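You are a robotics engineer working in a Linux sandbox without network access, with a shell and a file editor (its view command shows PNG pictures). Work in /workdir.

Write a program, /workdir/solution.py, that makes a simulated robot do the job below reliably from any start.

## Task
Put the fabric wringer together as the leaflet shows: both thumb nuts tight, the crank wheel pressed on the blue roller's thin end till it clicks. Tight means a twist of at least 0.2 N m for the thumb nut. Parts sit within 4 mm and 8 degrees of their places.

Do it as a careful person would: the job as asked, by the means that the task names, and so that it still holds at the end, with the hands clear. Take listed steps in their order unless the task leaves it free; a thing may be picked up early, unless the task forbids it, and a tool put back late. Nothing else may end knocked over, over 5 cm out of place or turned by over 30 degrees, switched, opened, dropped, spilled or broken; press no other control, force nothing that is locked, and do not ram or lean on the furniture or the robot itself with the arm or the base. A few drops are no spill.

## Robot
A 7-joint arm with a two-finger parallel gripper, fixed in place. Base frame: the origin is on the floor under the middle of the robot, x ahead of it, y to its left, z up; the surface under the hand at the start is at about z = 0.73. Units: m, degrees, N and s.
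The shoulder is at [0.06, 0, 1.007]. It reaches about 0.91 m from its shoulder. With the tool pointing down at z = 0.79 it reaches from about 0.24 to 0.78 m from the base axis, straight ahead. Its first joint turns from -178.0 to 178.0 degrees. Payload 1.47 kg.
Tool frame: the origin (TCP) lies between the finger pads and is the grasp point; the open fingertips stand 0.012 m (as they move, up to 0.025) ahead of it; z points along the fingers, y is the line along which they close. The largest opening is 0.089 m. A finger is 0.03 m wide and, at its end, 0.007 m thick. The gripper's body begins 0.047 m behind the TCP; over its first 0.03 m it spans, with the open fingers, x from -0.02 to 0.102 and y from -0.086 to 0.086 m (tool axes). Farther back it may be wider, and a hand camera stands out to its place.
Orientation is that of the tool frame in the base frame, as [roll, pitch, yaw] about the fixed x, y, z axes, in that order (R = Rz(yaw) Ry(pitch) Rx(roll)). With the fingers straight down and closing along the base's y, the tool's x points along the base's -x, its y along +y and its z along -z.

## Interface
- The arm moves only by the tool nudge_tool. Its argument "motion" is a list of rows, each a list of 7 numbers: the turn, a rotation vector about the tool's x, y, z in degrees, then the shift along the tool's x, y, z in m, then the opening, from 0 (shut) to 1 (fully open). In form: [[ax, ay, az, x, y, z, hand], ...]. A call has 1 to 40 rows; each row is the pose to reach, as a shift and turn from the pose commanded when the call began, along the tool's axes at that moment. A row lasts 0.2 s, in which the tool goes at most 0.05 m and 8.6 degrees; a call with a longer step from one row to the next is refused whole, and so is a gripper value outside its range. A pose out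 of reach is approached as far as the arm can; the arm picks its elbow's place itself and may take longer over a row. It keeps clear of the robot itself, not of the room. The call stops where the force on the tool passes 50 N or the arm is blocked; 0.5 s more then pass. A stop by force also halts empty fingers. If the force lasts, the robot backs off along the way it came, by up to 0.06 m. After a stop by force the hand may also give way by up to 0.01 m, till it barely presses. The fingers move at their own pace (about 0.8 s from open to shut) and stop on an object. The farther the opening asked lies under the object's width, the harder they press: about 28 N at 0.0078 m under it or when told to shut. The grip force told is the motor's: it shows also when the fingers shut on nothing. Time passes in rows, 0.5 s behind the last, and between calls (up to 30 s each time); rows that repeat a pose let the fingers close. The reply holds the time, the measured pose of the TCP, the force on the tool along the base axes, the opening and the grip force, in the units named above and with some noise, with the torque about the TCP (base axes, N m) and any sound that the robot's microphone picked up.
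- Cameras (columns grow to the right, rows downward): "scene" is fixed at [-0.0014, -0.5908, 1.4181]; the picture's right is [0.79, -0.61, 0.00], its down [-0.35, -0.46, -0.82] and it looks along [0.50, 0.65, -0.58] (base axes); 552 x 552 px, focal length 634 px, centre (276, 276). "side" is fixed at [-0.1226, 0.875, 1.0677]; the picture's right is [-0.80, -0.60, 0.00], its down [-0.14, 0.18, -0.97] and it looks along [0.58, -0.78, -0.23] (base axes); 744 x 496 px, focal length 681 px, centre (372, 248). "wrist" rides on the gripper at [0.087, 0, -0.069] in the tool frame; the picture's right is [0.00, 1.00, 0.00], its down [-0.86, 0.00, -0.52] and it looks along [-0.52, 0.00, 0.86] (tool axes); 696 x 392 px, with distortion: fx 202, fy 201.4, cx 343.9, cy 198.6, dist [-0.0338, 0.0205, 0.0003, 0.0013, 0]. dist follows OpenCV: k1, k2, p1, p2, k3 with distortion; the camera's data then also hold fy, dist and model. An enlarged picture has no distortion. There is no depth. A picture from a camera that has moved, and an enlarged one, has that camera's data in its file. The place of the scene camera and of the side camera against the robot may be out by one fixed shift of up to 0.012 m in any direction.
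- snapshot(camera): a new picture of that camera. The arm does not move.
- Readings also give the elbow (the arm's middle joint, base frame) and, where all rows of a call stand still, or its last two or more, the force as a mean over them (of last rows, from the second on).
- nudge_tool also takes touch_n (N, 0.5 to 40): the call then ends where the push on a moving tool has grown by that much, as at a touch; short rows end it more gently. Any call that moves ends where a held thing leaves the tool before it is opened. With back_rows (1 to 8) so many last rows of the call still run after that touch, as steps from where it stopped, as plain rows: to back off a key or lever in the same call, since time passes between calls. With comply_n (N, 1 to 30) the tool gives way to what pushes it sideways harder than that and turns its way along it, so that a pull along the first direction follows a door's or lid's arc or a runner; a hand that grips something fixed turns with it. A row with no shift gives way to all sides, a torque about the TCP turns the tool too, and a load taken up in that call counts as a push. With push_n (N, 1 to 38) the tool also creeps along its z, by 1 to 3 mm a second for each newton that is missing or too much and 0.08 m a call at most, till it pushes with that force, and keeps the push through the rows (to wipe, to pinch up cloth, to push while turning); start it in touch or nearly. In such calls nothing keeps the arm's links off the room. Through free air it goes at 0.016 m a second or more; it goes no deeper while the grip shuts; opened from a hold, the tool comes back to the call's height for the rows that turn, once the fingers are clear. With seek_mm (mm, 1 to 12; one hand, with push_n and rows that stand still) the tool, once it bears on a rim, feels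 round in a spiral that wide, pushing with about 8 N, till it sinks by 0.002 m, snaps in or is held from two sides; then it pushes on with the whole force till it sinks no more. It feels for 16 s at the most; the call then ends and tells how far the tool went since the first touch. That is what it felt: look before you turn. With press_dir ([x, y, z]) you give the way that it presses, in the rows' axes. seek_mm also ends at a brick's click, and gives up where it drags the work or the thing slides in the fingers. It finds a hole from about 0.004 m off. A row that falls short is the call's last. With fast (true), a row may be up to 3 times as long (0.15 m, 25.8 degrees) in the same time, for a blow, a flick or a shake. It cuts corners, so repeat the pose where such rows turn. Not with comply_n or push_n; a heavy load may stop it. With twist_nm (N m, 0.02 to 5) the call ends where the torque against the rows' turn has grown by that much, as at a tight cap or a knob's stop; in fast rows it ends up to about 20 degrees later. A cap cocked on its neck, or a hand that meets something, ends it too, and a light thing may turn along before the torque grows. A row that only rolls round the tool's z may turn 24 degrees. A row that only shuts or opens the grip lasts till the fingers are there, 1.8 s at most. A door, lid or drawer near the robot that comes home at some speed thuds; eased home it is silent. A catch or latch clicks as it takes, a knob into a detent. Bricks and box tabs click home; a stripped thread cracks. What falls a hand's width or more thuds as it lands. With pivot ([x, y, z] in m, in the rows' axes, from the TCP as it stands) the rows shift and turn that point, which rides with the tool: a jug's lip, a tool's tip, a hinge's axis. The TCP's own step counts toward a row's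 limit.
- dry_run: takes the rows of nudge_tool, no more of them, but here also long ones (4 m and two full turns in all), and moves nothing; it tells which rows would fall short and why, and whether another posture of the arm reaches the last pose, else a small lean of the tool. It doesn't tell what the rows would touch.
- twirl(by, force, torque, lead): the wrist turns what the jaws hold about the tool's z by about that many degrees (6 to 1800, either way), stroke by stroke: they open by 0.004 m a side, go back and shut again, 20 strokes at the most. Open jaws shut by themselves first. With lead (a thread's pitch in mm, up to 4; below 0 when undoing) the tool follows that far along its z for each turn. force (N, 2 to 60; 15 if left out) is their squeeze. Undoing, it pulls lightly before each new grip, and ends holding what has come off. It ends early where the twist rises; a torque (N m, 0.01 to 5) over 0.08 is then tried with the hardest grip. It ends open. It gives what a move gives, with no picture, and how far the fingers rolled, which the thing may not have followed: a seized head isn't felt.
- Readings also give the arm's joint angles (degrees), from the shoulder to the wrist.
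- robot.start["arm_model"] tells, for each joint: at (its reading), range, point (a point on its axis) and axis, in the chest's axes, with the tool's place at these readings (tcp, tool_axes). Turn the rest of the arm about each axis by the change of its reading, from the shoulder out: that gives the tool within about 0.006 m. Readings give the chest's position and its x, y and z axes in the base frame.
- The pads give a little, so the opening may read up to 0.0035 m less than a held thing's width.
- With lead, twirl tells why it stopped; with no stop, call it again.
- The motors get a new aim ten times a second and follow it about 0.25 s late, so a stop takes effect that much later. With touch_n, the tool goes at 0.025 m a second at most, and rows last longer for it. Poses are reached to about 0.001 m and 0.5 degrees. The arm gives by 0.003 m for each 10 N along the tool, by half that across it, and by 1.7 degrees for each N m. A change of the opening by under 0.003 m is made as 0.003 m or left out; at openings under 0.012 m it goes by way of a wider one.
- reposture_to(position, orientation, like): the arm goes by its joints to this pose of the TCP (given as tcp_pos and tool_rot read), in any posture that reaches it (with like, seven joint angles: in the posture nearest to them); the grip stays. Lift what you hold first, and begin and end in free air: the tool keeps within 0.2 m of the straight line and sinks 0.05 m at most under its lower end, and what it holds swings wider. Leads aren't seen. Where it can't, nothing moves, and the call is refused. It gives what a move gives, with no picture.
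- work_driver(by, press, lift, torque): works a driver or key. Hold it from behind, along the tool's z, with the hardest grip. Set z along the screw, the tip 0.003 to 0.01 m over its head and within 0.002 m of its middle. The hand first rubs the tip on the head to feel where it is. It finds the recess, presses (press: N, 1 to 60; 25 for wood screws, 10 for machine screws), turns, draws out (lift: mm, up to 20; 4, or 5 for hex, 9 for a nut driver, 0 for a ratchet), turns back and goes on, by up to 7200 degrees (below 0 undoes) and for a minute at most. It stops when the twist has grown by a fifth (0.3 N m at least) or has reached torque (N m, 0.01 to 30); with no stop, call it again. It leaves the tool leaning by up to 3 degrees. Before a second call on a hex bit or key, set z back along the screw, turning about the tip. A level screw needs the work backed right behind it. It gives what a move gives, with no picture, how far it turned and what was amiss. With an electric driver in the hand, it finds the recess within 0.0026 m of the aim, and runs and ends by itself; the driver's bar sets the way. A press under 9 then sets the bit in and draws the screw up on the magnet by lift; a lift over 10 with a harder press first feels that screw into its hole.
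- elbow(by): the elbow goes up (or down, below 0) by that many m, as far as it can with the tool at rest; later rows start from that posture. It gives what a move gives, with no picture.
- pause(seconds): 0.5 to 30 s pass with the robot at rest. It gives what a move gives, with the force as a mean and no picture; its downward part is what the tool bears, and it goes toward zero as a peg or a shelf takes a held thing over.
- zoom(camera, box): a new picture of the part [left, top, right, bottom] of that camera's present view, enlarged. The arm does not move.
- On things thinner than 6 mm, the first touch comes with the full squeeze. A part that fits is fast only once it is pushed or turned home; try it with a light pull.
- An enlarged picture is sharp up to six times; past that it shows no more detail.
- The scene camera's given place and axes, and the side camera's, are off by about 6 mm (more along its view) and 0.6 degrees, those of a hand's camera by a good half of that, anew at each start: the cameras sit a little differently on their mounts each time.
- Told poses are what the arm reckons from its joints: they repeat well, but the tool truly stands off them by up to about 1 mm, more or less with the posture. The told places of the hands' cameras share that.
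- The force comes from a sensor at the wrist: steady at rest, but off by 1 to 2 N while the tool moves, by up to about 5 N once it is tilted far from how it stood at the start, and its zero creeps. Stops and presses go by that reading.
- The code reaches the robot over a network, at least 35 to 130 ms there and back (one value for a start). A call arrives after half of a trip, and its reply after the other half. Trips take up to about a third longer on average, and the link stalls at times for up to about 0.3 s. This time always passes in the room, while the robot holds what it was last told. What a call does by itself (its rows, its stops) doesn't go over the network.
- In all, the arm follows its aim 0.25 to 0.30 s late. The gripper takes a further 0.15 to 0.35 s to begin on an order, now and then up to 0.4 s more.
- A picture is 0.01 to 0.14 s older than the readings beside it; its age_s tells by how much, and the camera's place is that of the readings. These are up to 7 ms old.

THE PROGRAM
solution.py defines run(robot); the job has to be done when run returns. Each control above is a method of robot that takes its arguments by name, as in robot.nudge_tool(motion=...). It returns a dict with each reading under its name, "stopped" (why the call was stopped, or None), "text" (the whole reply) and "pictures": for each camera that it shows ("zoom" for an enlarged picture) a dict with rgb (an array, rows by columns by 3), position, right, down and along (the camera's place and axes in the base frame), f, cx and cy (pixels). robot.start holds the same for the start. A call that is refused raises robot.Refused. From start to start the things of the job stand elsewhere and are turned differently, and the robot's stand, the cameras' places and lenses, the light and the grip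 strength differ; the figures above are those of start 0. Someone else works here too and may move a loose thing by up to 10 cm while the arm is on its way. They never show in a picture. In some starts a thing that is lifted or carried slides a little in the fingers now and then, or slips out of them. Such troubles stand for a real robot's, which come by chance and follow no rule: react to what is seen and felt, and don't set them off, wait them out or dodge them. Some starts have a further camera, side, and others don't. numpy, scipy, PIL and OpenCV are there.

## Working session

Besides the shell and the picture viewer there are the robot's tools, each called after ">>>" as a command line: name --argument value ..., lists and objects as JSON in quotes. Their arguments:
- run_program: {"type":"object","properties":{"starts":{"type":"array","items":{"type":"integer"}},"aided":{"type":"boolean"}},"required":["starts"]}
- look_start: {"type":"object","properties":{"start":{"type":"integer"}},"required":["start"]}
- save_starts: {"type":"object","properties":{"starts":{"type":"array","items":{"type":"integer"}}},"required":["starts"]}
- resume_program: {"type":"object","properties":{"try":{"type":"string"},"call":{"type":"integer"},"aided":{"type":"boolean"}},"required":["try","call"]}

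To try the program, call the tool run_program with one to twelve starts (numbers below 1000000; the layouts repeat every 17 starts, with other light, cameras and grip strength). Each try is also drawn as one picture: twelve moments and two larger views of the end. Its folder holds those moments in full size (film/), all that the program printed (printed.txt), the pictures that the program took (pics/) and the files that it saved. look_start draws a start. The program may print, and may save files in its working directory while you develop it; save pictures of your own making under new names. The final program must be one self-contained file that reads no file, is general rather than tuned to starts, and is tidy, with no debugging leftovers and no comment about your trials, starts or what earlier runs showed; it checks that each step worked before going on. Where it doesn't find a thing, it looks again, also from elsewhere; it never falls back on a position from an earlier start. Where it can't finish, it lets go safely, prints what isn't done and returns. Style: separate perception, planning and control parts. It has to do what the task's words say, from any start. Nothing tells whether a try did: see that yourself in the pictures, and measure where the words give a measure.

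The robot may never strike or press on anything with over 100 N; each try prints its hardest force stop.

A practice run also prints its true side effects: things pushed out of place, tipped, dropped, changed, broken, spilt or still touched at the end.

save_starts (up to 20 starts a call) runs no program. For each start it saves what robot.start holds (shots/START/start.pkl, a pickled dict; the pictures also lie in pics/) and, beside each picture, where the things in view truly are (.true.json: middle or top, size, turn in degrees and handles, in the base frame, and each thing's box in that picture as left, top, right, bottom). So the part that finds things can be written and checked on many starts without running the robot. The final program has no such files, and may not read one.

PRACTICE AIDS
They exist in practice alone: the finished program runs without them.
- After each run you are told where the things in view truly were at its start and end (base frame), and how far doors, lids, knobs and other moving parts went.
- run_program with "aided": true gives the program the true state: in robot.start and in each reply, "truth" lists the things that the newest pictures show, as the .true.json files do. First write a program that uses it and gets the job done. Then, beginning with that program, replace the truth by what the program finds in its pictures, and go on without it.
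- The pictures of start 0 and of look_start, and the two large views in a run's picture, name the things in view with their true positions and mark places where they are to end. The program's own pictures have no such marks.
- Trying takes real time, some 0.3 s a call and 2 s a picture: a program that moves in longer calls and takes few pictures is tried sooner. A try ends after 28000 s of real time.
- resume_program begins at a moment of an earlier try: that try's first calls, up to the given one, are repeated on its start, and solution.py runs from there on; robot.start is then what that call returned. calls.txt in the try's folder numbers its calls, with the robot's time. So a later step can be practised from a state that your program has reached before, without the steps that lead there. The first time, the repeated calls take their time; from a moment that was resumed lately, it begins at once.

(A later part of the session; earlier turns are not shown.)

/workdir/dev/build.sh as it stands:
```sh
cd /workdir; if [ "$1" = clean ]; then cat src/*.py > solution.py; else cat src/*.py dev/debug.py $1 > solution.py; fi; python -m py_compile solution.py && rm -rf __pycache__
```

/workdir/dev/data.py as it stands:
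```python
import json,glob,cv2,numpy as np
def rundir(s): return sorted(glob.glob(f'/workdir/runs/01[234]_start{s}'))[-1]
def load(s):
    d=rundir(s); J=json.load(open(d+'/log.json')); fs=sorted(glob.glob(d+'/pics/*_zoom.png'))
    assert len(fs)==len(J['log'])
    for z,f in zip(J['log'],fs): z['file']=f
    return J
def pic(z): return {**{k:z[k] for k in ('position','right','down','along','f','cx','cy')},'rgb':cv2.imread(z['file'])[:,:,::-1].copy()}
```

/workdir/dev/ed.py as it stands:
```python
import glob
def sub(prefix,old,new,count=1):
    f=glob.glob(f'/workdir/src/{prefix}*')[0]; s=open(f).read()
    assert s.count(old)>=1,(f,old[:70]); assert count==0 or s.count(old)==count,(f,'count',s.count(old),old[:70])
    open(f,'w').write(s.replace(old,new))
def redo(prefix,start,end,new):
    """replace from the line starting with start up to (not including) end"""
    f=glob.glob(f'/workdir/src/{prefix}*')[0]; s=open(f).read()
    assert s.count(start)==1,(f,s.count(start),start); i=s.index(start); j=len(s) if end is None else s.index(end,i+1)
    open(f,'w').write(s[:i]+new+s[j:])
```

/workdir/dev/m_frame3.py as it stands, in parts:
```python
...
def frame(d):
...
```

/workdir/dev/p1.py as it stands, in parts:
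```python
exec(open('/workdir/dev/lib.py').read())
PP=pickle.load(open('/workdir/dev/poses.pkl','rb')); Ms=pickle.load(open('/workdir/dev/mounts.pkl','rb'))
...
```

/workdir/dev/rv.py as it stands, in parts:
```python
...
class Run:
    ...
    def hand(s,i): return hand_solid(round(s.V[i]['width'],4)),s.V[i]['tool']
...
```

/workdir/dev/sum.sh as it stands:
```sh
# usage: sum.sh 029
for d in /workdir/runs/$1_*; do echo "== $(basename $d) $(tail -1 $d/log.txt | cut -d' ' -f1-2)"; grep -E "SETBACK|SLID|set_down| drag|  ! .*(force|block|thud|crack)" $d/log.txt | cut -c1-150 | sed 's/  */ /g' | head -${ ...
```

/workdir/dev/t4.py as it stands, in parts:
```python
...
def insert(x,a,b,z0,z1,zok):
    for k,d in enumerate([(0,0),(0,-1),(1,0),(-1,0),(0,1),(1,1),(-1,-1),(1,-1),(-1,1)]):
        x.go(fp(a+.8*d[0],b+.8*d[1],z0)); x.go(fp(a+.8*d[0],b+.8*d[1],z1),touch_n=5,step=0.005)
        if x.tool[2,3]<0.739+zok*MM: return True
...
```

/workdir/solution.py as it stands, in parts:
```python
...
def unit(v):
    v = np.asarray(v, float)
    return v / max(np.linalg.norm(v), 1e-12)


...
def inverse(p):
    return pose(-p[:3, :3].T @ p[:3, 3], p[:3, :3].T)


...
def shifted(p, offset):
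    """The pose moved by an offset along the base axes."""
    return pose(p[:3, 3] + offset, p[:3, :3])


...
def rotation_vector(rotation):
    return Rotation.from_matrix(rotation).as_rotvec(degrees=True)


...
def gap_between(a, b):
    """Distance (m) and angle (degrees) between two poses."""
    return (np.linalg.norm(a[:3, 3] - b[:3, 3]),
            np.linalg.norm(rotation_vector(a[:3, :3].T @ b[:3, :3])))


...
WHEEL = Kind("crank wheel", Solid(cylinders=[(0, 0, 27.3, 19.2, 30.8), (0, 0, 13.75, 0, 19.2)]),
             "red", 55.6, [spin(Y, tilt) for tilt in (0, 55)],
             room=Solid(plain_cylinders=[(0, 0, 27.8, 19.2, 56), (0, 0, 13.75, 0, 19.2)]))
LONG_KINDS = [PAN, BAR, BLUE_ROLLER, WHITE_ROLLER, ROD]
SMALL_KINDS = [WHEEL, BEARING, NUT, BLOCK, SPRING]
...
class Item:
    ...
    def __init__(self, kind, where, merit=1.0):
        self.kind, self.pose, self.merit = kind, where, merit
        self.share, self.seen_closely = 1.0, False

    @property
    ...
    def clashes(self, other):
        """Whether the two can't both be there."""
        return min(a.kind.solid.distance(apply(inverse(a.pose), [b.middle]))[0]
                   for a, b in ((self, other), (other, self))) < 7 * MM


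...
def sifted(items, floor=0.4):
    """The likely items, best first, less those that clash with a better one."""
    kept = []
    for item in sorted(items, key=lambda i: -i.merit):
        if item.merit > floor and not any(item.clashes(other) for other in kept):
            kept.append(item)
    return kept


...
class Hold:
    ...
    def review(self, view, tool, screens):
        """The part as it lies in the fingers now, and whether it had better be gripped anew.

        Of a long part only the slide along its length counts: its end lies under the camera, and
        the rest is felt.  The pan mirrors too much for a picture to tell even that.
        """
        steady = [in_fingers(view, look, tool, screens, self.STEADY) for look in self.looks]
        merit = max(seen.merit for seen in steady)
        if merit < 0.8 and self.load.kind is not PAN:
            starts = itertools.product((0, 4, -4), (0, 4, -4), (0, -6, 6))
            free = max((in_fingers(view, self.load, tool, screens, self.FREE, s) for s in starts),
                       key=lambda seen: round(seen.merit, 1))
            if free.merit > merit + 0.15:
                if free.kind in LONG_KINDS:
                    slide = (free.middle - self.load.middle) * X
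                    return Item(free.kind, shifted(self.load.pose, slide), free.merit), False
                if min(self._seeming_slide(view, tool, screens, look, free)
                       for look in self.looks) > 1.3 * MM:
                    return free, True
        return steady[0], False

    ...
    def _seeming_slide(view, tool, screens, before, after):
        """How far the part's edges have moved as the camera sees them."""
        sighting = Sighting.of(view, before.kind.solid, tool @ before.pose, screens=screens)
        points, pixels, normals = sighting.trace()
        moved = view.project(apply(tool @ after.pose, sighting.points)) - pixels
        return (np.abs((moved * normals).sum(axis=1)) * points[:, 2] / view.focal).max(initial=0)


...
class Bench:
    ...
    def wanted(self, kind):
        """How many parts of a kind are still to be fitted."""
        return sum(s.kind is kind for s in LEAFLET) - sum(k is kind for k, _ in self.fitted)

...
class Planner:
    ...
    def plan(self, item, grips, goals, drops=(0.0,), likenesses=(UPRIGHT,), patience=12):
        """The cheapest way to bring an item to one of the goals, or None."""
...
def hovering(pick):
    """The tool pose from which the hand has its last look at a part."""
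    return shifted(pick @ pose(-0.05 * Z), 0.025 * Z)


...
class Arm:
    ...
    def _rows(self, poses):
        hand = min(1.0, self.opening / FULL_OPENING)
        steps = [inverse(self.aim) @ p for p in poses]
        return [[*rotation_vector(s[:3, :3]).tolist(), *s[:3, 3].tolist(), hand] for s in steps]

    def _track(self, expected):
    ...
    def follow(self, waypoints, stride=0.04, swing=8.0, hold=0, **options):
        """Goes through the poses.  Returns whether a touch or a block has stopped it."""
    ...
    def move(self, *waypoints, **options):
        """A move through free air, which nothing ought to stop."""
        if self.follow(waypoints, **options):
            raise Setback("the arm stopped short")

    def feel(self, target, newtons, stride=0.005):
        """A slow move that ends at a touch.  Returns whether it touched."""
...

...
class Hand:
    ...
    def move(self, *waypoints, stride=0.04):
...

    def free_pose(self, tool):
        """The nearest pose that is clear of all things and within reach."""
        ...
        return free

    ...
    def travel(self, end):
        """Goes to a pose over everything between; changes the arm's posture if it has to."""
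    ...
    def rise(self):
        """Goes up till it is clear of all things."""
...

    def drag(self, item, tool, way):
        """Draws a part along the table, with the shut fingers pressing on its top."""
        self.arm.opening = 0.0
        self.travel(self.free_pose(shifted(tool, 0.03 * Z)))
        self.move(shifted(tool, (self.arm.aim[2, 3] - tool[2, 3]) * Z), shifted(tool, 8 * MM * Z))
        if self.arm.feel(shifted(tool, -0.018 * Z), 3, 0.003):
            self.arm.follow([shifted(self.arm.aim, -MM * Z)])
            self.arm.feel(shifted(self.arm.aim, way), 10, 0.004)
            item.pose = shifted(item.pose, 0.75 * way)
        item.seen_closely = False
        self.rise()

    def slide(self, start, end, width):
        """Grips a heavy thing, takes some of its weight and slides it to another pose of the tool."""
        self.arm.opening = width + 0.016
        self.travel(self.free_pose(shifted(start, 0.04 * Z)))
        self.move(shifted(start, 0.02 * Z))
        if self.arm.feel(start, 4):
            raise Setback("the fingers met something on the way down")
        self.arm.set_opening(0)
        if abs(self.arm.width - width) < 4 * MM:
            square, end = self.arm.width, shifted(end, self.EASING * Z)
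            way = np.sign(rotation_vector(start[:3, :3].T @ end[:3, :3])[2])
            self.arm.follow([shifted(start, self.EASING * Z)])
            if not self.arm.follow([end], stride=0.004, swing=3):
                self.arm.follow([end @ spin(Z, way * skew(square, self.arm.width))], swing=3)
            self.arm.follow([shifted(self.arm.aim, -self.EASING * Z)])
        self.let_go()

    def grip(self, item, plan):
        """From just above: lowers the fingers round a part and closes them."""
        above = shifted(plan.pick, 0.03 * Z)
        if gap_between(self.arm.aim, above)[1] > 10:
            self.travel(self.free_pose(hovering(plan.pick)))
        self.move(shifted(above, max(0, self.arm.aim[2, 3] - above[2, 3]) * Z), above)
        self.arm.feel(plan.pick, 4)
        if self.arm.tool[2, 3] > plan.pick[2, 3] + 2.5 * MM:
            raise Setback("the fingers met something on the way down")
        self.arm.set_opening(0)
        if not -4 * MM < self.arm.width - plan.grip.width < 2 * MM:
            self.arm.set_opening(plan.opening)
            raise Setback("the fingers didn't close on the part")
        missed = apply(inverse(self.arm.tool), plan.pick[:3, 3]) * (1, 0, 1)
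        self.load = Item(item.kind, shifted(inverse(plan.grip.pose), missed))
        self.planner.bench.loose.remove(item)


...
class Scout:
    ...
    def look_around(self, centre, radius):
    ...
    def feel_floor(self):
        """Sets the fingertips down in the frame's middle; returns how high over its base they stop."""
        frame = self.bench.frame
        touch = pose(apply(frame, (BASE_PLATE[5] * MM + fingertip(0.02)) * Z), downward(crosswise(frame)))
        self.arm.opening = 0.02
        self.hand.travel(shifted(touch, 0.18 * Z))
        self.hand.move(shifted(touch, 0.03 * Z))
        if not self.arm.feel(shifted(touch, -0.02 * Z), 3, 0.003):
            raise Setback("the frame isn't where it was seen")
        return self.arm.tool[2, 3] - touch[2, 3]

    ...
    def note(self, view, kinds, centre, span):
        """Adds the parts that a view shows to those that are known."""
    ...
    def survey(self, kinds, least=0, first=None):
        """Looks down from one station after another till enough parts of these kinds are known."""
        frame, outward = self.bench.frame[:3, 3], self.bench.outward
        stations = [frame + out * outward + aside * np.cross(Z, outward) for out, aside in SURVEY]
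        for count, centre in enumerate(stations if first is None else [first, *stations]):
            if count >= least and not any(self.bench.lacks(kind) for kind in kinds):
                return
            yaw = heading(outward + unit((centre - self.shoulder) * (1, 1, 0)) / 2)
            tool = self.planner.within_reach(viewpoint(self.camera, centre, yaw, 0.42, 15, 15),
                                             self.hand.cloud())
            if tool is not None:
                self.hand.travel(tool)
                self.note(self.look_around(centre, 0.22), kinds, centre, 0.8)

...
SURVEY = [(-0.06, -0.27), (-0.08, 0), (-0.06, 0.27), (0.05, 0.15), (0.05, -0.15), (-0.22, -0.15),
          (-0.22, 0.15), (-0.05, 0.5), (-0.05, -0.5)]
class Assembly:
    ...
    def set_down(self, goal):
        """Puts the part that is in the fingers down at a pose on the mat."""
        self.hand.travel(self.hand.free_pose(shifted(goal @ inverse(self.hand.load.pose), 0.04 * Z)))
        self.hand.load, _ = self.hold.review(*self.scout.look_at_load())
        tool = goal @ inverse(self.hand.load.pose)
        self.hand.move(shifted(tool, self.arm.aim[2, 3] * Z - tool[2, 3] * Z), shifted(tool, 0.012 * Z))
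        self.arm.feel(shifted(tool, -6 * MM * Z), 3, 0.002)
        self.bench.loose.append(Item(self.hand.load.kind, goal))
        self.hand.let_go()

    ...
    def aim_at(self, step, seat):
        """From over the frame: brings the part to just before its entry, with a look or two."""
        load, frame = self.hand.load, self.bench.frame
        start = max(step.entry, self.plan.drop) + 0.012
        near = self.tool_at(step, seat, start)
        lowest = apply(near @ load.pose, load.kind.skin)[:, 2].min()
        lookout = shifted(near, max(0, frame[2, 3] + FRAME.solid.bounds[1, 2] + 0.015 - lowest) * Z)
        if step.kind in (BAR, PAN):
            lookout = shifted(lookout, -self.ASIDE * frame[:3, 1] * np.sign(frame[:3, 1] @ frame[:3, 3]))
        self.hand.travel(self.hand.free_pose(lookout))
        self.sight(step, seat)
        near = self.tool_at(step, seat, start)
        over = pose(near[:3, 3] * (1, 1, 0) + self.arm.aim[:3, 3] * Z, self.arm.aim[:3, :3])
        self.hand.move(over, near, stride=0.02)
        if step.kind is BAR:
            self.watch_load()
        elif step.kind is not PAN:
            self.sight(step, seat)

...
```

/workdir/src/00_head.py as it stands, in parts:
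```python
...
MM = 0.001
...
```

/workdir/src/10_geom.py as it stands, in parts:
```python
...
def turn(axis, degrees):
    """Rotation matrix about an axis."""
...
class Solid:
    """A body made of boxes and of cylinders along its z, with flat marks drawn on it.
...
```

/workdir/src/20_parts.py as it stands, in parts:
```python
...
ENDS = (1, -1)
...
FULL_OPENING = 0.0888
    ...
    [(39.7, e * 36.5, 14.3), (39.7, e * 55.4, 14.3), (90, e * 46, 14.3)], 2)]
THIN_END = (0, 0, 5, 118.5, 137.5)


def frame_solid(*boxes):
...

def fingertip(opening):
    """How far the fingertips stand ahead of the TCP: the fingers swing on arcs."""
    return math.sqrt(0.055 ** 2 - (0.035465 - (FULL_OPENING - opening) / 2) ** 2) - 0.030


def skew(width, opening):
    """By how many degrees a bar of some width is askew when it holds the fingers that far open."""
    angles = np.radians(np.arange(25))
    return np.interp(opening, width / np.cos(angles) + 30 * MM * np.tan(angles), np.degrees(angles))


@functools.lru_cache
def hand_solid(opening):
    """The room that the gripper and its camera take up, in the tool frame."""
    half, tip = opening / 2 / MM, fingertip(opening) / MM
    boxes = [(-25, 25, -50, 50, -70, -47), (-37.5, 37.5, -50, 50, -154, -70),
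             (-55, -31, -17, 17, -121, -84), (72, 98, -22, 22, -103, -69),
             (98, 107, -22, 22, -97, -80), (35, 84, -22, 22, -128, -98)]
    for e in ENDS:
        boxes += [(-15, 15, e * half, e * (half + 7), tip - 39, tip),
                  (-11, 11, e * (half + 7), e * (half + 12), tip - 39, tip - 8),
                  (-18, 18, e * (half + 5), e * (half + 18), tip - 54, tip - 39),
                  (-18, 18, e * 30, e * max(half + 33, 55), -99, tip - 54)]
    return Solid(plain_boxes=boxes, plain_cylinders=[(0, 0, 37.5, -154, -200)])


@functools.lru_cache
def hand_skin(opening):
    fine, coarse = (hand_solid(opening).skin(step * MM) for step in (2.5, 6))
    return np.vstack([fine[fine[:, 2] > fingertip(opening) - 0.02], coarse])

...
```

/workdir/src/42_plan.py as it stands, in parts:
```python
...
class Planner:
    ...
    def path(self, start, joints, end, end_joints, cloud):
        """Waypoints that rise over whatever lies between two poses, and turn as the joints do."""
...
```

```bash
cd /workdir && cat > /tmp/e.py <<'X'
import sys; sys.path.insert(0,'/workdir/dev')
from ed import *
redo('20','def fingertip(opening):','def skew(','''def finger_swing(opening):
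    """The angle (radians) at which the links stand out that carry the fingers."""
    return math.asin((0.035465 - (FULL_OPENING - opening) / 2) / 0.055)


def fingertip(opening):
    """How far the fingertips stand ahead of the TCP."""
    return 0.055 * math.cos(finger_swing(opening)) - 0.030


''')
redo('20','@functools.lru_cache\ndef hand_solid','@functools.lru_cache\ndef hand_skin','''@functools.lru_cache
def hand_solid(opening):
    """The room that the gripper and its camera take up, in the tool frame."""
    half, tip = opening / 2 / MM, fingertip(opening) / MM
    knuckle = KNUCKLE @ turn(Z, math.degrees(finger_swing(opening)))[:2, :2] + (35, -89.5)
    boxes = [(-25, 25, -51, 51, -70, -47), (-37.5, 37.5, -52, 52, -154, -70),
             (-55, -31, -17, 17, -121, -84), (72, 98, -22, 22, -103, -69),
             (98, 107, -22, 22, -97, -80), (35, 84, -22, 22, -128, -98)]
    for e in ENDS:
        boxes += [(-15, 15, e * half, e * (half + 7), tip - 39, tip),
                  (-11, 11, e * (half + 7), e * (half + 12), tip - 39, tip - 8),
                  (-18, 18, e * (half + 5), e * (half + 18), tip - 54, tip - 39),
                  (-18, 18, e * 30, e * (half + 33), -99, tip - 54)]
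        boxes += [(-6, 6, e * 30, e * max(a[0], b[0]), a[1], b[1])
                  for a, b in zip(knuckle, knuckle[1:])]
    return Solid(plain_boxes=boxes, plain_cylinders=[(0, 0, 37.5, -154, -200)])


''')
sub('20','THIN_END = (0, 0, 5, 118.5, 137.5)\n','''THIN_END = (0, 0, 5, 118.5, 137.5)
KNUCKLE = np.array([(14.5, 20), (20, 34), (25.5, 49.5), (16.5, 55), (8.5, 58.5)])  # from its pivot
''')
X
python /tmp/e.py && python - <<'X'
exec(open('/workdir/dev/lib.py').read())
for o in (0,.0352,.0888):
    s=hand_solid(o); print(o,fingertip(o)); print(np.c_[s.low,s.high][10:14]*1e3)
X
(OMP_NUM_THREADS=1 python dev/p1.py 0 1 2 3 4 5 6 7 8 > /tmp/p1_a.txt 2>&1 &  OMP_NUM_THREADS=1 python dev/p1.py 9 10 11 12 13 14 15 16 > /tmp/p1_b.txt 2>&1; wait); cat /tmp/p1_a.txt /tmp/p1_b.txt
```

```text
0 0.024269381560876484
[[ -6.    30.   -67.41   6.    49.21 -52.7 ]
 [ -6.    30.   -52.7    6.    52.12 -36.51]
 [ -6.    30.   -36.51   6.    52.12 -32.55]
 [ -6.    30.   -32.55   6.    42.35 -30.4 ]]
0.0352 0.024313145508246897
[[ -6.    30.   -72.03   6.    60.11 -59.08]
 [ -6.    30.   -59.08   6.    67.98 -44.64]
 [ -6.    30.   -44.64   6.    67.98 -37.79]
 [ -6.    30.   -37.79   6.    59.96 -33.07]]
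0.0888 0.012038479694203977
[[ -6.    30.   -83.56   6.    72.21 -76.41]
 [ -6.    30.   -76.41   6.    86.41 -68.11]
 [ -6.    30.   -68.11   6.    86.41 -58.1 ]
 [ -6.    30.   -58.1    6.    83.08 -50.27]]
0 58s pan0.7 bea2.0(t15>15) bea2.2(t15>15)n rol0.4 rol0.5 blo0.7d2 blo1.8d2 spr0.4 spr<shift 1.1 t15>15>0.3 bar0.3 nut0.3 nut1.2 rod1.3(t0>40)d0 rod2.3(t0>40)d0 whe0.7(t45>52)
1 44s pan0.9 bea1.5(t15>15) bea1.4(t15>15) rol0.7 rol1.1(t10>0) blo0.7d2 blo1.7d2 spr0.5 spr0.5 bar0.5 nut0.4 nut0.4 rod3.9(t0>12)d22 rod3.0(t0>35)d0 whe1.3(t45>45)
2 43s pan0.7 bea1.5(t15>15) bea<shift 1.4 t15>15>1.7(t15>15) rol0.4 rol0.6 blo0.8d2 blo1.6d2 spr0.5 spr0.7 bar0.3 nut0.3 nut0.5 rod1.4(t0>40)d0 rod1.8(t0>40)d0 whe1.9(t45>52)
3 47s pan0.9 bea1.7 bea1.5(t15>15) rol0.7 rol1.1(t10>0) blo0.6d2 blo0.8d2 spr0.4 spr0.5 bar0.5 nut0.4 nut<shift 1.0 t15>15>0.3 rod3.9(t0>12)d22 rod3.0(t0>35)d0 whe1.3(t45>45)
4 28s pan1.0 bea1.7(t15>15) bea2.1(t15>15) rol0.7 rol1.1(t10>0) blo1.1d2 blo1.5d2n spr0.4 spr0.4 bar0.5 nut0.4 nut0.4 rod4.7(t0>12)d22 rod3.3(t10>40)d0 whe1.4(t45>45)
5 43s pan0.7 bea1.7 bea1.2(t15>15) rol0.4 rol0.4 blo0.6d2 blo1.9(t15>15)d2 spr0.3 spr1.6 bar0.3 nut0.3 nut<shift 0.7 t15>15>0.3 rod1.2(t0>40)d0 rod3.3(t0>35)d0 whe1.0(t45>52)
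6 39s pan0.8 bea1.8(t15>15) bea1.5(t15>15) rol0.6 rol0.5 blo0.8d2 blo0.8d2 spr0.3 spr0.3 bar0.3 nut0.3 nut0.3 rod1.8(t0>35)d0 rod2.4(t10>35)d0 whe1.6(t45>45)
7 45s pan0.7 bea1.8 bea1.7(t15>15) rol0.4 rol0.5 blo0.7d2 blo1.3d2 spr0.3 spr<shift 0.8 t0>0><shift 6.4 t58>32>0.3 bar0.3 nut0.5 nut0.6 rod1.3(t0>40)d0 rod2.9(t0>35)d0 whe1.0(t45>52)
8 42s pan0.9 bea1.5(t15>15) bea1.6(t15>15) rol0.7 rol1.1(t10>0) blo0.6d2 blo0.7d2 spr0.4 spr0.5 bar0.5 nut0.4 nut0.4 rod4.6(t0>12)d22 rod3.0(t0>40)d0 whe1.3(t45>45)
9 42s pan0.8 bea1.7(t15>15) bea1.2(t15>15) rol0.5 rol0.6 blo0.7d2 blo2.7(t15>15)d2 spr0.3 spr0.4 bar0.4 nut0.3 nut0.3 rod2.4(t0>35)d0 rod2.8(t0>40)d0 whe1.2(t45>52)
10 41s pan1.0 bea1.7(t15>15) bea2.3(t15>15) rol0.7 rol1.1(t10>0) blo0.7d2 blo1.2d2 spr0.4 spr0.5 bar0.5 nut0.4 nut0.5 rod4.6(t0>12)d22 rod3.3(t0>40)d0 whe1.4(t45>45)
11 49s pan0.9 bea1.5(t15>15) bea<shift 0.8 t0>0>1.5(t15>15) rol0.7 rol0.8 blo0.6d2 blo2.8(t15>15)d2n spr0.3 spr0.9 bar0.5 nut0.3 nut0.4 rod3.7(t0>12)d22 rod3.0(t0>40)d0 whe1.3(t45>45)
12 51s pan0.6 bea1.6(t15>15) bea1.5(t15>15) rol0.7 rol0.4 blo1.0d2 blo0.8d2 spr0.7 spr0.6 bar0.2 nut0.4 nut0.3 rod1.2(t0>40)d0 rod1.4(t0>40)d0 whe<shift 0.4 t0>0><shift 0.4 t0>0><shift 0.4 t0>0><shift 0.4 t0>0> NONE
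13 48s pan0.9 bea1.6(t15>15) bea1.4(t15>15) rol0.6 rol0.7 blo0.6d2 blo0.6d2 spr0.3 spr0.4 bar0.4 nut0.3 nut<shift 1.5 t15>15>0.3 rod3.6(t0>13)d22 rod2.8(t0>40)d0 whe1.3(t45>45)
14 44s pan1.0 bea1.5(t15>15) bea1.8(t15>15) rol0.7 rol1.1(t10>0) blo0.6d2 blo2.3(t15>15)d2 spr0.4 spr<shift 0.8 t15>15>0.4 bar0.5 nut0.4 nut<shift 4.7 t32>58>0.3 rod4.7(t0>12)d22 rod3.3(t10>40)d0 whe1.4(t45>45)
15 44s pan0.9 bea1.7 bea<shift 0.6 t0>0>1.6(t15>15) rol0.8 rol1.8(t20>0) blo0.6d2 blo1.5d2 spr0.4 spr0.5 bar0.6 nut0.4 nut1.3 rod4.6(t0>12)d22 rod2.5(t0>35)d0 whe1.2(t45>45)
16 51s pan0.8 bea1.7(t15>15) bea1.4(t15>15) rol0.6 rol0.5 blo0.6d2 blo0.7d2 spr0.4 spr0.4 bar0.3 nut<shift 1.2 t15>15>0.3 nut<shift 3.1 t0>57>0.3 rod3.5(t0>13)d22 rod2.8(t0>40)d0 whe1.3(t45>45)
```

```bash
cd /workdir && cat > /tmp/e.py <<'X'
import sys; sys.path.insert(0,'/workdir/dev')
from ed import *
# A: guarded descents
redo('52','    def drag(self, item, tool, way):','    def slide(','''    def descend(self, tool):
        """Comes straight down on a pose from free air.  Returns whether it has met something."""
        self.travel(self.free_pose(shifted(tool, 0.03 * Z)))
        self.move(shifted(tool, (self.arm.aim[2, 3] - tool[2, 3]) * Z))
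        return self.arm.feel(tool, 4)

    def drag(self, item, tool, way):
        """Draws a part along the table, with the shut fingers pressing on its top."""
        self.arm.opening = 0.0
        if (not self.descend(shifted(tool, 8 * MM * Z))
                and self.arm.feel(shifted(tool, -0.018 * Z), 3, 0.003)):
            self.arm.follow([shifted(self.arm.aim, -MM * Z)])
            self.arm.feel(shifted(self.arm.aim, way), 10, 0.004)
            item.pose = shifted(item.pose, 0.75 * way)
        item.seen_closely = False
        self.rise()

''')
sub('52','''        self.travel(self.free_pose(shifted(start, 0.04 * Z)))
        self.move(shifted(start, 0.02 * Z))
        if self.arm.feel(start, 4):
''','''        if self.descend(start):
''')
sub('52','''        """From just above: lowers the fingers round a part and closes them."""
        above = shifted(plan.pick, 0.03 * Z)
        if gap_between(self.arm.aim, above)[1] > 10:
            self.travel(self.free_pose(hovering(plan.pick)))
        self.move(shifted(above, max(0, self.arm.aim[2, 3] - above[2, 3]) * Z), above)
        self.arm.feel(plan.pick, 4)
''','''        """Lowers the fingers round a part and closes them."""
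        self.descend(plan.pick)
''')
sub('60','''        self.hand.travel(shifted(touch, 0.18 * Z))
        self.hand.move(shifted(touch, 0.03 * Z))
        if not self.arm.feel(shifted(touch, -0.02 * Z), 3, 0.003):
''','''        self.hand.travel(shifted(touch, 0.18 * Z))
        if not (self.arm.feel(shifted(touch, 0.02 * Z), 5)
                or self.arm.feel(shifted(touch, -0.02 * Z), 3, 0.003)):
''')
sub('70','''        self.hand.move(shifted(tool, self.arm.aim[2, 3] * Z - tool[2, 3] * Z), shifted(tool, 0.012 * Z))
        self.arm.feel(shifted(tool, -6 * MM * Z), 3, 0.002)
''','''        self.hand.move(shifted(tool, (self.arm.aim[2, 3] - tool[2, 3]) * Z))
        if not self.arm.feel(shifted(tool, 0.012 * Z), 4):
            self.arm.feel(shifted(tool, -6 * MM * Z), 3, 0.002)
''')
sub('70','''        self.hand.move(over, near, stride=0.02)
''','''        self.hand.move(over, near, stride=0.01)
''')
# B: rotation vectors that run on past half a turn
sub('50','''        hand = min(1.0, self.opening / FULL_OPENING)
        steps = [inverse(self.aim) @ p for p in poses]
        return [[*rotation_vector(s[:3, :3]).tolist(), *s[:3, 3].tolist(), hand] for s in steps]
''','''        """The poses as rows of a motion, whose turns run on past half a turn."""
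        rows, turned = [], np.zeros(3)
        for step in (inverse(self.aim) @ p for p in poses):
            short = rotation_vector(step[:3, :3])
            turned = min(short, short - 360 * unit(short), key=lambda v: np.linalg.norm(v - turned))
            rows.append([*turned.tolist(), *step[:3, 3].tolist(), min(1, self.opening / FULL_OPENING)])
        return rows
''')
sub('34','''        the rest is felt.  The pan mirrors too much for a picture to tell even that.
''','''        the rest is felt.  The pan mirrors too much for a picture to tell even that.  The wheel
        finds its way by feel.
''')
sub('34','''                if min(self._seeming_slide(''','''                if free.kind is WHEEL:
                    return free if free.merit > 0.8 else steady[0], False
                if min(self._seeming_slide(''')
# C: older sightings give way to new ones
sub('32','''        self.share, self.seen_closely = 1.0, False
''','''        self.share, self.seen_closely, self.stale = 1.0, False, False
''')
sub('32','''    """The likely items, best first, less those that clash with a better one."""
    kept = []
    for item in sorted(items, key=lambda i: -i.merit):
        if item.merit > floor and not any(item.clashes(other) for other in kept):
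            kept.append(item)
    return kept''','''    """The likely items, best first, less those that clash with a better or a newer one."""
    kept = []
    for item in sorted(items, key=lambda i: -i.merit * (0.65 if i.stale else 1)):
        if item.merit > floor and not any(item.clashes(other) for other in kept):
            kept.append(item)
    return sorted(kept, key=lambda i: -i.merit)''')
sub('60','''        stations = [frame + out * outward + aside * np.cross(Z, outward) for out, aside in SURVEY]
''','''        stations = [frame + out * outward + aside * np.cross(Z, outward) for out, aside in SURVEY]
        sought = [k for k in LONG_KINDS if k in kinds] + [k for k in SMALL_KINDS if self.bench.wanted(k)]
        for item in self.bench.loose:
            item.stale = item.kind in sought
''')
sub('60','self.note(self.look_around(centre, 0.22), kinds, centre, 0.8)','self.note(self.look_around(centre, 0.22), sought, centre, 0.8)')
X
python /tmp/e.py && bash dev/build.sh && grep -c . solution.py; grep -h -B3 "left the tool" runs/0[23]*/log.txt | grep -E "pick|left" | cut -c1-120 | head -60
```

```text
2274
248 405s  pick top bar cost 0.3 tilt 0 0 drop 0 open 72 [ 14.  25.  40. 114. -21.  49. -24.]
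254 415s   ! nudge_tool stopped in row 10: the held thing left the tool; the commanded pose is now the measured one
225 359s  pick spring cost 0.4 tilt 0 0 drop 5 open 30 [ 52.   9.  31. 128.  -6.  45.   7.]
231 368s   ! nudge_tool stopped in row 8: the held thing left the tool; the commanded pose is now the measured one
155 267s  pick pressure block cost 0.7 tilt 0 0 drop 2 open 37 [-46. -36.  -1. 171.  -1.  46.   2.]
162 276s   ! nudge_tool stopped in row 7: the held thing left the tool; the commanded pose is now the measured one
271 430s  pick pressure block cost 0.6 tilt 0 0 drop 2 open 37 [ 20.  -8.  -9. 147.  -2.  41.  52.]
278 439s   ! nudge_tool stopped in row 5: the held thing left the tool; the commanded pose is now the measured one
85 144s  pick bearing cost 1.4 tilt 15 15 drop 50 open 37 [ 39. -18.  33. 155.  -7.  45. -69.]
92 153s   ! nudge_tool stopped in row 5: the held thing left the tool; the commanded pose is now the measured one
55 101s   ! nudge_tool stopped in row 13: the held thing left the tool; the commanded pose is now the measured one
400 583s  pick top bar cost 0.3 tilt 0 0 drop 0 open 72 [-37.  20.  40. 119. -18.  46. -31.]
405 590s   ! nudge_tool stopped in row 4: the held thing left the tool; the commanded pose is now the measured one
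416 609s  pick top bar cost 0.8 tilt 0 0 drop 0 open 72 [-108.  -63.   90.  122.   67.   75.   88.]
423 619s   ! nudge_tool stopped in row 15: the held thing left the tool; the commanded pose is now the measured one
71 120s  pick bearing cost 1.7 tilt 15 15 drop 50 open 37 [   4.    2.   15.  138.   21.   44. -113.]
76 127s   ! nudge_tool stopped in row 4: the held thing left the tool; the commanded pose is now the measured one
96 155s  pick bearing cost 1.7 tilt 15 15 drop 50 open 37 [ 43.  14.  15. 120.  -4.  63.   2.]
103 163s   ! nudge_tool stopped in row 4: the held thing left the tool; the commanded pose is now the measured one
304 446s  pick thumb nut cost 0.4 tilt 0 0 drop 0 open 44 [ 17.  18.  -3. 116.   1.  47.   4.]
311 456s   ! nudge_tool stopped in row 11: the held thing left the tool; the commanded pose is now the measured one hear
436 1012s  pick crank wheel cost 1.4 tilt 45 45 drop 0 open 72 [ 14.  43.  14.  84. -47.  82. -45.]
443 1024s   ! nudge_tool stopped in row 16: the held thing left the tool; the commanded pose is now the measured one hea
34 62s  pick drip pan cost 0.9 tilt 0 0 drop 0 open 72 [ 20.  28.  -6. 102.   4.  51.  57.]
39 69s   ! nudge_tool stopped in row 4: the held thing left the tool; the commanded pose is now the measured one
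78 132s  pick bearing cost 1.6 tilt 15 15 drop 50 open 37 [ 48. -16.  16. 158. -17.  32.  72.]
85 140s   ! nudge_tool stopped in row 5: the held thing left the tool; the commanded pose is now the measured one
227 344s  pick pressure block cost 0.6 tilt 0 0 drop 2 open 37 [ 30.   5.  23. 134.  -4.  42.  42.]
234 352s   ! nudge_tool stopped in row 5: the held thing left the tool; the commanded pose is now the measured one
561 1196s   ! nudge_tool stopped in row 15: the held thing left the tool; the commanded pose is now the measured one hea
```

>>> run_program --starts '[35,37,38,42,44,47,49]' --aided true

```text
start 35: the program ran to its end; ended at 1104 s after 499 calls; force stops 0; side effects: none; picture: runs/035_start35/film.png
truly, at the start (base frame, m): wringer frame middle [0.437, 0.465, 0.819], turned -45.0 degrees; drip pan middle [0.628, 0.189, 0.747], turned -45.0 degrees; blue drive roller middle [0.221, 0.667, 0.764], turned -135.0 degrees; white roller middle [0.265, 0.725, 0.764], turned -135.0 degrees; top bar middle [0.144, 0.603, 0.745], turned -45.0 degrees; brass bearing middle [0.351, 0.33, 0.748], turned -163.0 degrees; pressure block middle [0.261, 0.483, 0.752], turned -38.0 degrees; red spring middle [0.342, 0.419, 0.749], turned 141.0 degrees; guide rod middle [0.667, 0.271, 0.757], turned 45.0 degrees; brass bearing middle [0.264, 0.346, 0.748], turned 5.0 degrees; pressure block middle [0.45, 0.301, 0.752], turned -148.0 degrees; red spring middle [0.391, 0.375, 0.749], turned 88.0 degrees; guide rod middle [0.701, 0.305, 0.757], turned 45.0 degrees; thumb nut middle [0.343, 0.252, 0.746], turned -48.0 degrees; thumb nut middle [0.421, 0.247, 0.746], turned 165.0 degrees; crank wheel middle [0.585, 0.091, 0.767],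 turned -45.0 degrees
truly, at the end (base frame, m): wringer frame middle [0.437, 0.465, 0.819], turned -45.0 degrees; drip pan middle [0.437, 0.465, 0.76], turned 135.0 degrees; blue drive roller middle [0.442, 0.458, 0.791], turned -135.0 degrees; white roller middle [0.437, 0.466, 0.827], turned -135.0 degrees; top bar middle [0.436, 0.465, 0.879], turned -45.0 degrees; brass bearing middle [0.362, 0.539, 0.775], turned 135.0 degrees; pressure block middle [0.511, 0.391, 0.847], turned -45.0 degrees; red spring middle [0.362, 0.539, 0.862], turned 60.0 degrees; guide rod middle [0.47, 0.498, 0.809], turned 45.0 degrees; brass bearing middle [0.511, 0.391, 0.775], turned -45.0 degrees; pressure block middle [0.362, 0.539, 0.847], turned 135.0 degrees; red spring middle [0.51, 0.391, 0.862], turned 30.0 degrees; guide rod middle [0.405, 0.433, 0.809], turned 45.0 degrees; thumb nut middle [0.524, 0.403, 0.892], turned -65.0 degrees; thumb nut middle [0.35, 0.527, 0.892], turned -172.0 degrees; crank wheel middle [0.541, 0.36, 0.791], turned -135.0 degrees
pressure block: it has slid in the fingers
The wringer is assembled.
real 1613 cpu 140

start 37: the program ran to its end; ended at 1113 s after 510 calls; force stops 0; side effects: none; picture: runs/035_start37/film.png
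truly, at the start (base frame, m): wringer frame middle [0.437, 0.465, 0.819], turned -45.0 degrees; drip pan middle [0.628, 0.19, 0.747], turned -45.0 degrees; blue drive roller middle [0.221, 0.667, 0.764], turned -135.0 degrees; white roller middle [0.265, 0.725, 0.764], turned -135.0 degrees; top bar middle [0.144, 0.603, 0.745], turned -45.0 degrees; brass bearing middle [0.322, 0.276, 0.748], turned 129.0 degrees; pressure block middle [0.39, 0.204, 0.752], turned 25.0 degrees; red spring middle [0.243, 0.424, 0.749], turned -4.0 degrees; guide rod middle [0.667, 0.271, 0.757], turned 45.0 degrees; brass bearing middle [0.277, 0.338, 0.748], turned 147.0 degrees; pressure block middle [0.32, 0.364, 0.752], turned -51.0 degrees; red spring middle [0.442, 0.315, 0.749], turned -128.0 degrees; guide rod middle [0.701, 0.305, 0.757], turned 45.0 degrees; thumb nut middle [0.535, 0.325, 0.746], turned -50.0 degrees; thumb nut middle [0.521, 0.162, 0.746], turned -45.0 degrees; crank wheel middle [0.585, 0.091, 0.767], turned -45.0 degrees
truly, at the end (base frame, m): wringer frame middle [0.437, 0.465, 0.819], turned -45.0 degrees; drip pan middle [0.436, 0.466, 0.76], turned 135.0 degrees; blue drive roller middle [0.443, 0.459, 0.791], turned -135.0 degrees; white roller middle [0.437, 0.467, 0.827], turned -135.0 degrees; top bar middle [0.436, 0.466, 0.879], turned -45.0 degrees; brass bearing middle [0.362, 0.539, 0.775], turned 135.0 degrees; pressure block middle [0.363, 0.539, 0.847], turned -45.0 degrees; red spring middle [0.511, 0.39, 0.862], turned -30.0 degrees; guide rod middle [0.468, 0.497, 0.809], turned 45.0 degrees; brass bearing middle [0.511, 0.391, 0.775], turned 136.0 degrees; pressure block middle [0.511, 0.391, 0.847], turned -45.0 degrees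; red spring middle [0.363, 0.539, 0.862], turned -91.0 degrees; guide rod middle [0.404, 0.434, 0.809], turned 45.0 degrees; thumb nut middle [0.35, 0.527, 0.892], turned 34.0 degrees; thumb nut middle [0.524, 0.403, 0.892], turned -43.0 degrees; crank wheel middle [0.542, 0.36, 0.791], turned -135.0 degrees
The wringer is assembled.
real 1682 cpu 128

start 38: the program ran to its end; ended at 1054 s after 471 calls; force stops 0; side effects: none; picture: runs/035_start38/film.png
truly, at the start (base frame, m): wringer frame middle [0.485, 0.43, 0.819], turned -46.0 degrees; drip pan middle [0.67, 0.151, 0.747], turned -46.0 degrees; blue drive roller middle [0.273, 0.636, 0.764], turned -136.0 degrees; white roller middle [0.318, 0.693, 0.764], turned -136.0 degrees; top bar middle [0.194, 0.574, 0.745], turned -46.0 degrees; brass bearing middle [0.409, 0.375, 0.748], turned -96.0 degrees; pressure block middle [0.413, 0.183, 0.752], turned 32.0 degrees; red spring middle [0.271, 0.358, 0.749], turned 29.0 degrees; guide rod middle [0.711, 0.232, 0.757], turned 44.0 degrees; brass bearing middle [0.262, 0.426, 0.748], turned 163.0 degrees; pressure block middle [0.421, 0.323, 0.752], turned -38.0 degrees; red spring middle [0.375, 0.256, 0.749], turned 40.0 degrees; guide rod middle [0.745, 0.265, 0.757], turned 44.0 degrees; thumb nut middle [0.449, 0.211, 0.746], turned 82.0 degrees; thumb nut middle [0.464, 0.28, 0.746], turned -124.0 degrees; crank wheel middle [0.626, 0.053, 0.767], turned -46.0 degrees
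truly, at the end (base frame, m): wringer frame middle [0.485, 0.43, 0.819], turned -46.0 degrees; drip pan middle [0.484, 0.431, 0.76], turned 134.0 degrees; blue drive roller middle [0.491, 0.424, 0.791], turned -136.0 degrees; white roller middle [0.484, 0.432, 0.827], turned -136.0 degrees; top bar middle [0.484, 0.431, 0.879], turned -46.0 degrees; brass bearing middle [0.412, 0.507, 0.775], turned 134.0 degrees; pressure block middle [0.412, 0.506, 0.847], turned 134.0 degrees; red spring middle [0.556, 0.355, 0.862], turned 11.0 degrees; guide rod middle [0.517, 0.462, 0.809], turned 44.0 degrees; brass bearing middle [0.557, 0.355, 0.775], turned 134.0 degrees; pressure block middle [0.557, 0.355, 0.847], turned -46.0 degrees; red spring middle [0.412, 0.505, 0.862], turned 44.0 degrees; guide rod middle [0.451, 0.398, 0.809], turned 44.0 degrees; thumb nut middle [0.399, 0.494, 0.892], turned 77.0 degrees; thumb nut middle [0.57, 0.367, 0.892], turned -101.0 degrees; crank wheel middle [0.588, 0.324, 0.791], turned -136.0 degrees
The wringer is assembled.
real 1555 cpu 120

start 42: the program ran to its end; ended at 1109 s after 524 calls; force stops 0; side effects: none; picture: runs/035_start42/film.png
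truly, at the start (base frame, m): wringer frame middle [0.421, 0.482, 0.819], turned -41.0 degrees; drip pan middle [0.628, 0.19, 0.747], turned -45.0 degrees; blue drive roller middle [0.221, 0.667, 0.764], turned -135.0 degrees; white roller middle [0.265, 0.725, 0.764], turned -135.0 degrees; top bar middle [0.144, 0.603, 0.745], turned -45.0 degrees; brass bearing middle [0.327, 0.286, 0.748], turned -39.0 degrees; pressure block middle [0.224, 0.387, 0.752], turned -175.0 degrees; red spring middle [0.445, 0.274, 0.749], turned -83.0 degrees; guide rod middle [0.667, 0.271, 0.757], turned 45.0 degrees; brass bearing middle [0.279, 0.425, 0.748], turned -78.0 degrees; pressure block middle [0.288, 0.325, 0.752], turned 17.0 degrees; red spring middle [0.327, 0.407, 0.749], turned -102.0 degrees; guide rod middle [0.701, 0.305, 0.757], turned 45.0 degrees; thumb nut middle [0.371, 0.257, 0.746], turned -5.0 degrees; thumb nut middle [0.492, 0.303, 0.746], turned -126.0 degrees; crank wheel middle [0.585, 0.091, 0.767], turned -45.0 degrees
truly, at the end (base frame, m): wringer frame middle [0.421, 0.482, 0.819], turned -41.0 degrees; drip pan middle [0.422, 0.482, 0.76], turned 140.0 degrees; blue drive roller middle [0.428, 0.476, 0.791], turned -130.0 degrees; white roller middle [0.422, 0.483, 0.827], turned -131.0 degrees; top bar middle [0.422, 0.482, 0.879], turned -41.0 degrees; brass bearing middle [0.341, 0.551, 0.775], turned -41.0 degrees; pressure block middle [0.501, 0.414, 0.847], turned 139.0 degrees; red spring middle [0.5, 0.413, 0.862], turned -80.0 degrees; guide rod middle [0.451, 0.516, 0.809], turned 49.0 degrees; brass bearing middle [0.501, 0.414, 0.775], turned -42.0 degrees; pressure block middle [0.341, 0.551, 0.847], turned -41.0 degrees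; red spring middle [0.341, 0.55, 0.862], turned 99.0 degrees; guide rod middle [0.391, 0.448, 0.809], turned 49.0 degrees; thumb nut middle [0.512, 0.427, 0.892], turned -19.0 degrees; thumb nut middle [0.33, 0.537, 0.892], turned -150.0 degrees; crank wheel middle [0.534, 0.385, 0.791], turned 50.0 degrees
spring: the part left the fingers
spring: it isn't in its place
The wringer is assembled.
real 1575 cpu 155

start 44: the program ran to its end; ended at 1177 s after 533 calls; force stops 0; side effects: none; picture: runs/035_start44/film.png
truly, at the start (base frame, m): wringer frame middle [0.477, 0.431, 0.819], turned -45.0 degrees; drip pan middle [0.666, 0.155, 0.747], turned -45.0 degrees; blue drive roller middle [0.262, 0.634, 0.764], turned -135.0 degrees; white roller middle [0.306, 0.692, 0.764], turned -135.0 degrees; top bar middle [0.184, 0.571, 0.745], turned -45.0 degrees; brass bearing middle [0.345, 0.434, 0.748], turned -169.0 degrees; pressure block middle [0.307, 0.472, 0.752], turned 139.0 degrees; red spring middle [0.415, 0.336, 0.749], turned 64.0 degrees; guide rod middle [0.706, 0.236, 0.757], turned 45.0 degrees; brass bearing middle [0.435, 0.162, 0.748], turned -165.0 degrees; pressure block middle [0.349, 0.267, 0.752], turned -176.0 degrees; red spring middle [0.305, 0.326, 0.749], turned -7.0 degrees; guide rod middle [0.74, 0.269, 0.757], turned 45.0 degrees; thumb nut middle [0.377, 0.374, 0.746], turned 179.0 degrees; thumb nut middle [0.559, 0.128, 0.746], turned -45.0 degrees; crank wheel middle [0.623, 0.056, 0.767], turned -45.0 degrees
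truly, at the end (base frame, m): wringer frame middle [0.477, 0.432, 0.819], turned -45.0 degrees; drip pan middle [0.476, 0.432, 0.76], turned 135.0 degrees; blue drive roller middle [0.483, 0.425, 0.791], turned -135.0 degrees; white roller middle [0.477, 0.432, 0.827], turned -135.0 degrees; top bar middle [0.476, 0.432, 0.879], turned -46.0 degrees; brass bearing middle [0.403, 0.506, 0.775], turned -45.0 degrees; pressure block middle [0.402, 0.506, 0.847], turned 135.0 degrees; red spring middle [0.55, 0.356, 0.862], turned 25.0 degrees; guide rod middle [0.509, 0.464, 0.809], turned 44.0 degrees; brass bearing middle [0.551, 0.356, 0.775], turned 135.0 degrees; pressure block middle [0.55, 0.357, 0.847], turned 135.0 degrees; red spring middle [0.403, 0.506, 0.862], turned -9.0 degrees; guide rod middle [0.444, 0.399, 0.809], turned 45.0 degrees; thumb nut middle [0.391, 0.494, 0.892], turned 92.0 degrees; thumb nut middle [0.563, 0.369, 0.892], turned -46.0 degrees; crank wheel middle [0.582, 0.326, 0.791], turned 45.0 degrees
The wringer is assembled.
real 1718 cpu 158

start 47: the program ran to its end; ended at 1154 s after 532 calls; force stops 0; side effects: none; picture: runs/035_start47/film.png
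truly, at the start (base frame, m): wringer frame middle [0.438, 0.408, 0.819], turned -46.0 degrees; drip pan middle [0.626, 0.13, 0.747], turned -46.0 degrees; blue drive roller middle [0.225, 0.612, 0.764], turned -136.0 degrees; white roller middle [0.269, 0.669, 0.764], turned -136.0 degrees; top bar middle [0.146, 0.549, 0.745], turned -46.0 degrees; brass bearing middle [0.489, 0.233, 0.748], turned 63.0 degrees; pressure block middle [0.253, 0.378, 0.752], turned 126.0 degrees; red spring middle [0.302, 0.23, 0.749], turned 148.0 degrees; guide rod middle [0.666, 0.211, 0.757], turned 44.0 degrees; brass bearing middle [0.261, 0.295, 0.748], turned 93.0 degrees; pressure block middle [0.324, 0.344, 0.752], turned -77.0 degrees; red spring middle [0.422, 0.255, 0.749], turned -41.0 degrees; guide rod middle [0.7, 0.245, 0.757], turned 44.0 degrees; thumb nut middle [0.398, 0.322, 0.746], turned 37.0 degrees; thumb nut middle [0.35, 0.183, 0.746], turned 83.0 degrees; crank wheel middle [0.583, 0.032, 0.767], turned -46.0 degrees
truly, at the end (base frame, m): wringer frame middle [0.438, 0.408, 0.819], turned -46.0 degrees; drip pan middle [0.437, 0.408, 0.76], turned 134.0 degrees; blue drive roller middle [0.444, 0.401, 0.791], turned -136.0 degrees; white roller middle [0.439, 0.409, 0.827], turned -136.0 degrees; top bar middle [0.438, 0.409, 0.879], turned 134.0 degrees; brass bearing middle [0.364, 0.483, 0.775], turned 134.0 degrees; pressure block middle [0.512, 0.334, 0.847], turned 134.0 degrees; red spring middle [0.365, 0.484, 0.862], turned 149.0 degrees; guide rod middle [0.47, 0.44, 0.809], turned -136.0 degrees; brass bearing middle [0.511, 0.333, 0.775], turned 134.0 degrees; pressure block middle [0.365, 0.484, 0.847], turned -46.0 degrees;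 red spring middle [0.512, 0.334, 0.862], turned 1.0 degrees; guide rod middle [0.405, 0.376, 0.809], turned 44.0 degrees; thumb nut middle [0.352, 0.471, 0.892], turned -175.0 degrees; thumb nut middle [0.524, 0.345, 0.892], turned 71.0 degrees; crank wheel middle [0.542, 0.301, 0.791], turned -136.0 degrees
top bar: the part left the fingers
The wringer is assembled.
real 1726 cpu 138

start 49: the program ran to its end; ended at 1208 s after 572 calls; force stops 0; side effects: none; picture: runs/035_start49/film.png
truly, at the start (base frame, m): wringer frame middle [0.402, 0.501, 0.819], turned -45.0 degrees; drip pan middle [0.593, 0.225, 0.747], turned -45.0 degrees; blue drive roller middle [0.186, 0.702, 0.764], turned -135.0 degrees; white roller middle [0.23, 0.76, 0.764], turned -135.0 degrees; top bar middle [0.108, 0.639, 0.745], turned -45.0 degrees; brass bearing middle [0.269, 0.356, 0.748], turned 133.0 degrees; pressure block middle [0.296, 0.32, 0.752], turned 166.0 degrees; red spring middle [0.126, 0.461, 0.749], turned -169.0 degrees; guide rod middle [0.632, 0.306, 0.757], turned 45.0 degrees; brass bearing middle [0.36, 0.26, 0.748], turned -53.0 degrees; pressure block middle [0.269, 0.487, 0.752], turned 128.0 degrees; red spring middle [0.419, 0.319, 0.749], turned 9.0 degrees; guide rod middle [0.665, 0.34, 0.757], turned 45.0 degrees; thumb nut middle [0.313, 0.454, 0.746], turned -58.0 degrees; thumb nut middle [0.486, 0.197, 0.746], turned -45.0 degrees; crank wheel middle [0.55, 0.126, 0.767], turned -45.0 degrees
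truly, at the end (base frame, m): wringer frame middle [0.402, 0.501, 0.819], turned -45.0 degrees; drip pan middle [0.402, 0.501, 0.76], turned 135.0 degrees; blue drive roller middle [0.408, 0.495, 0.791], turned -135.0 degrees; white roller middle [0.401, 0.501, 0.827], turned -135.0 degrees; top bar middle [0.402, 0.501, 0.879], turned -45.0 degrees; brass bearing middle [0.327, 0.575, 0.775], turned 135.0 degrees; pressure block middle [0.476, 0.427, 0.847], turned 135.0 degrees; red spring middle [0.327, 0.576, 0.862], turned 150.0 degrees; guide rod middle [0.433, 0.533, 0.809], turned 45.0 degrees; brass bearing middle [0.476, 0.427, 0.775], turned -46.0 degrees; pressure block middle [0.328, 0.575, 0.847], turned -45.0 degrees; red spring middle [0.477, 0.428, 0.862], turned 31.0 degrees; guide rod middle [0.369, 0.469, 0.809], turned 45.0 degrees; thumb nut middle [0.315, 0.562, 0.892], turned 144.0 degrees; thumb nut middle [0.489, 0.439, 0.892], turned -37.0 degrees; crank wheel middle [0.506, 0.396, 0.791], turned -135.0 degrees
bearing: the part left the fingers
top bar: the part left the fingers
The wringer is assembled.
real 1750 cpu 144
```

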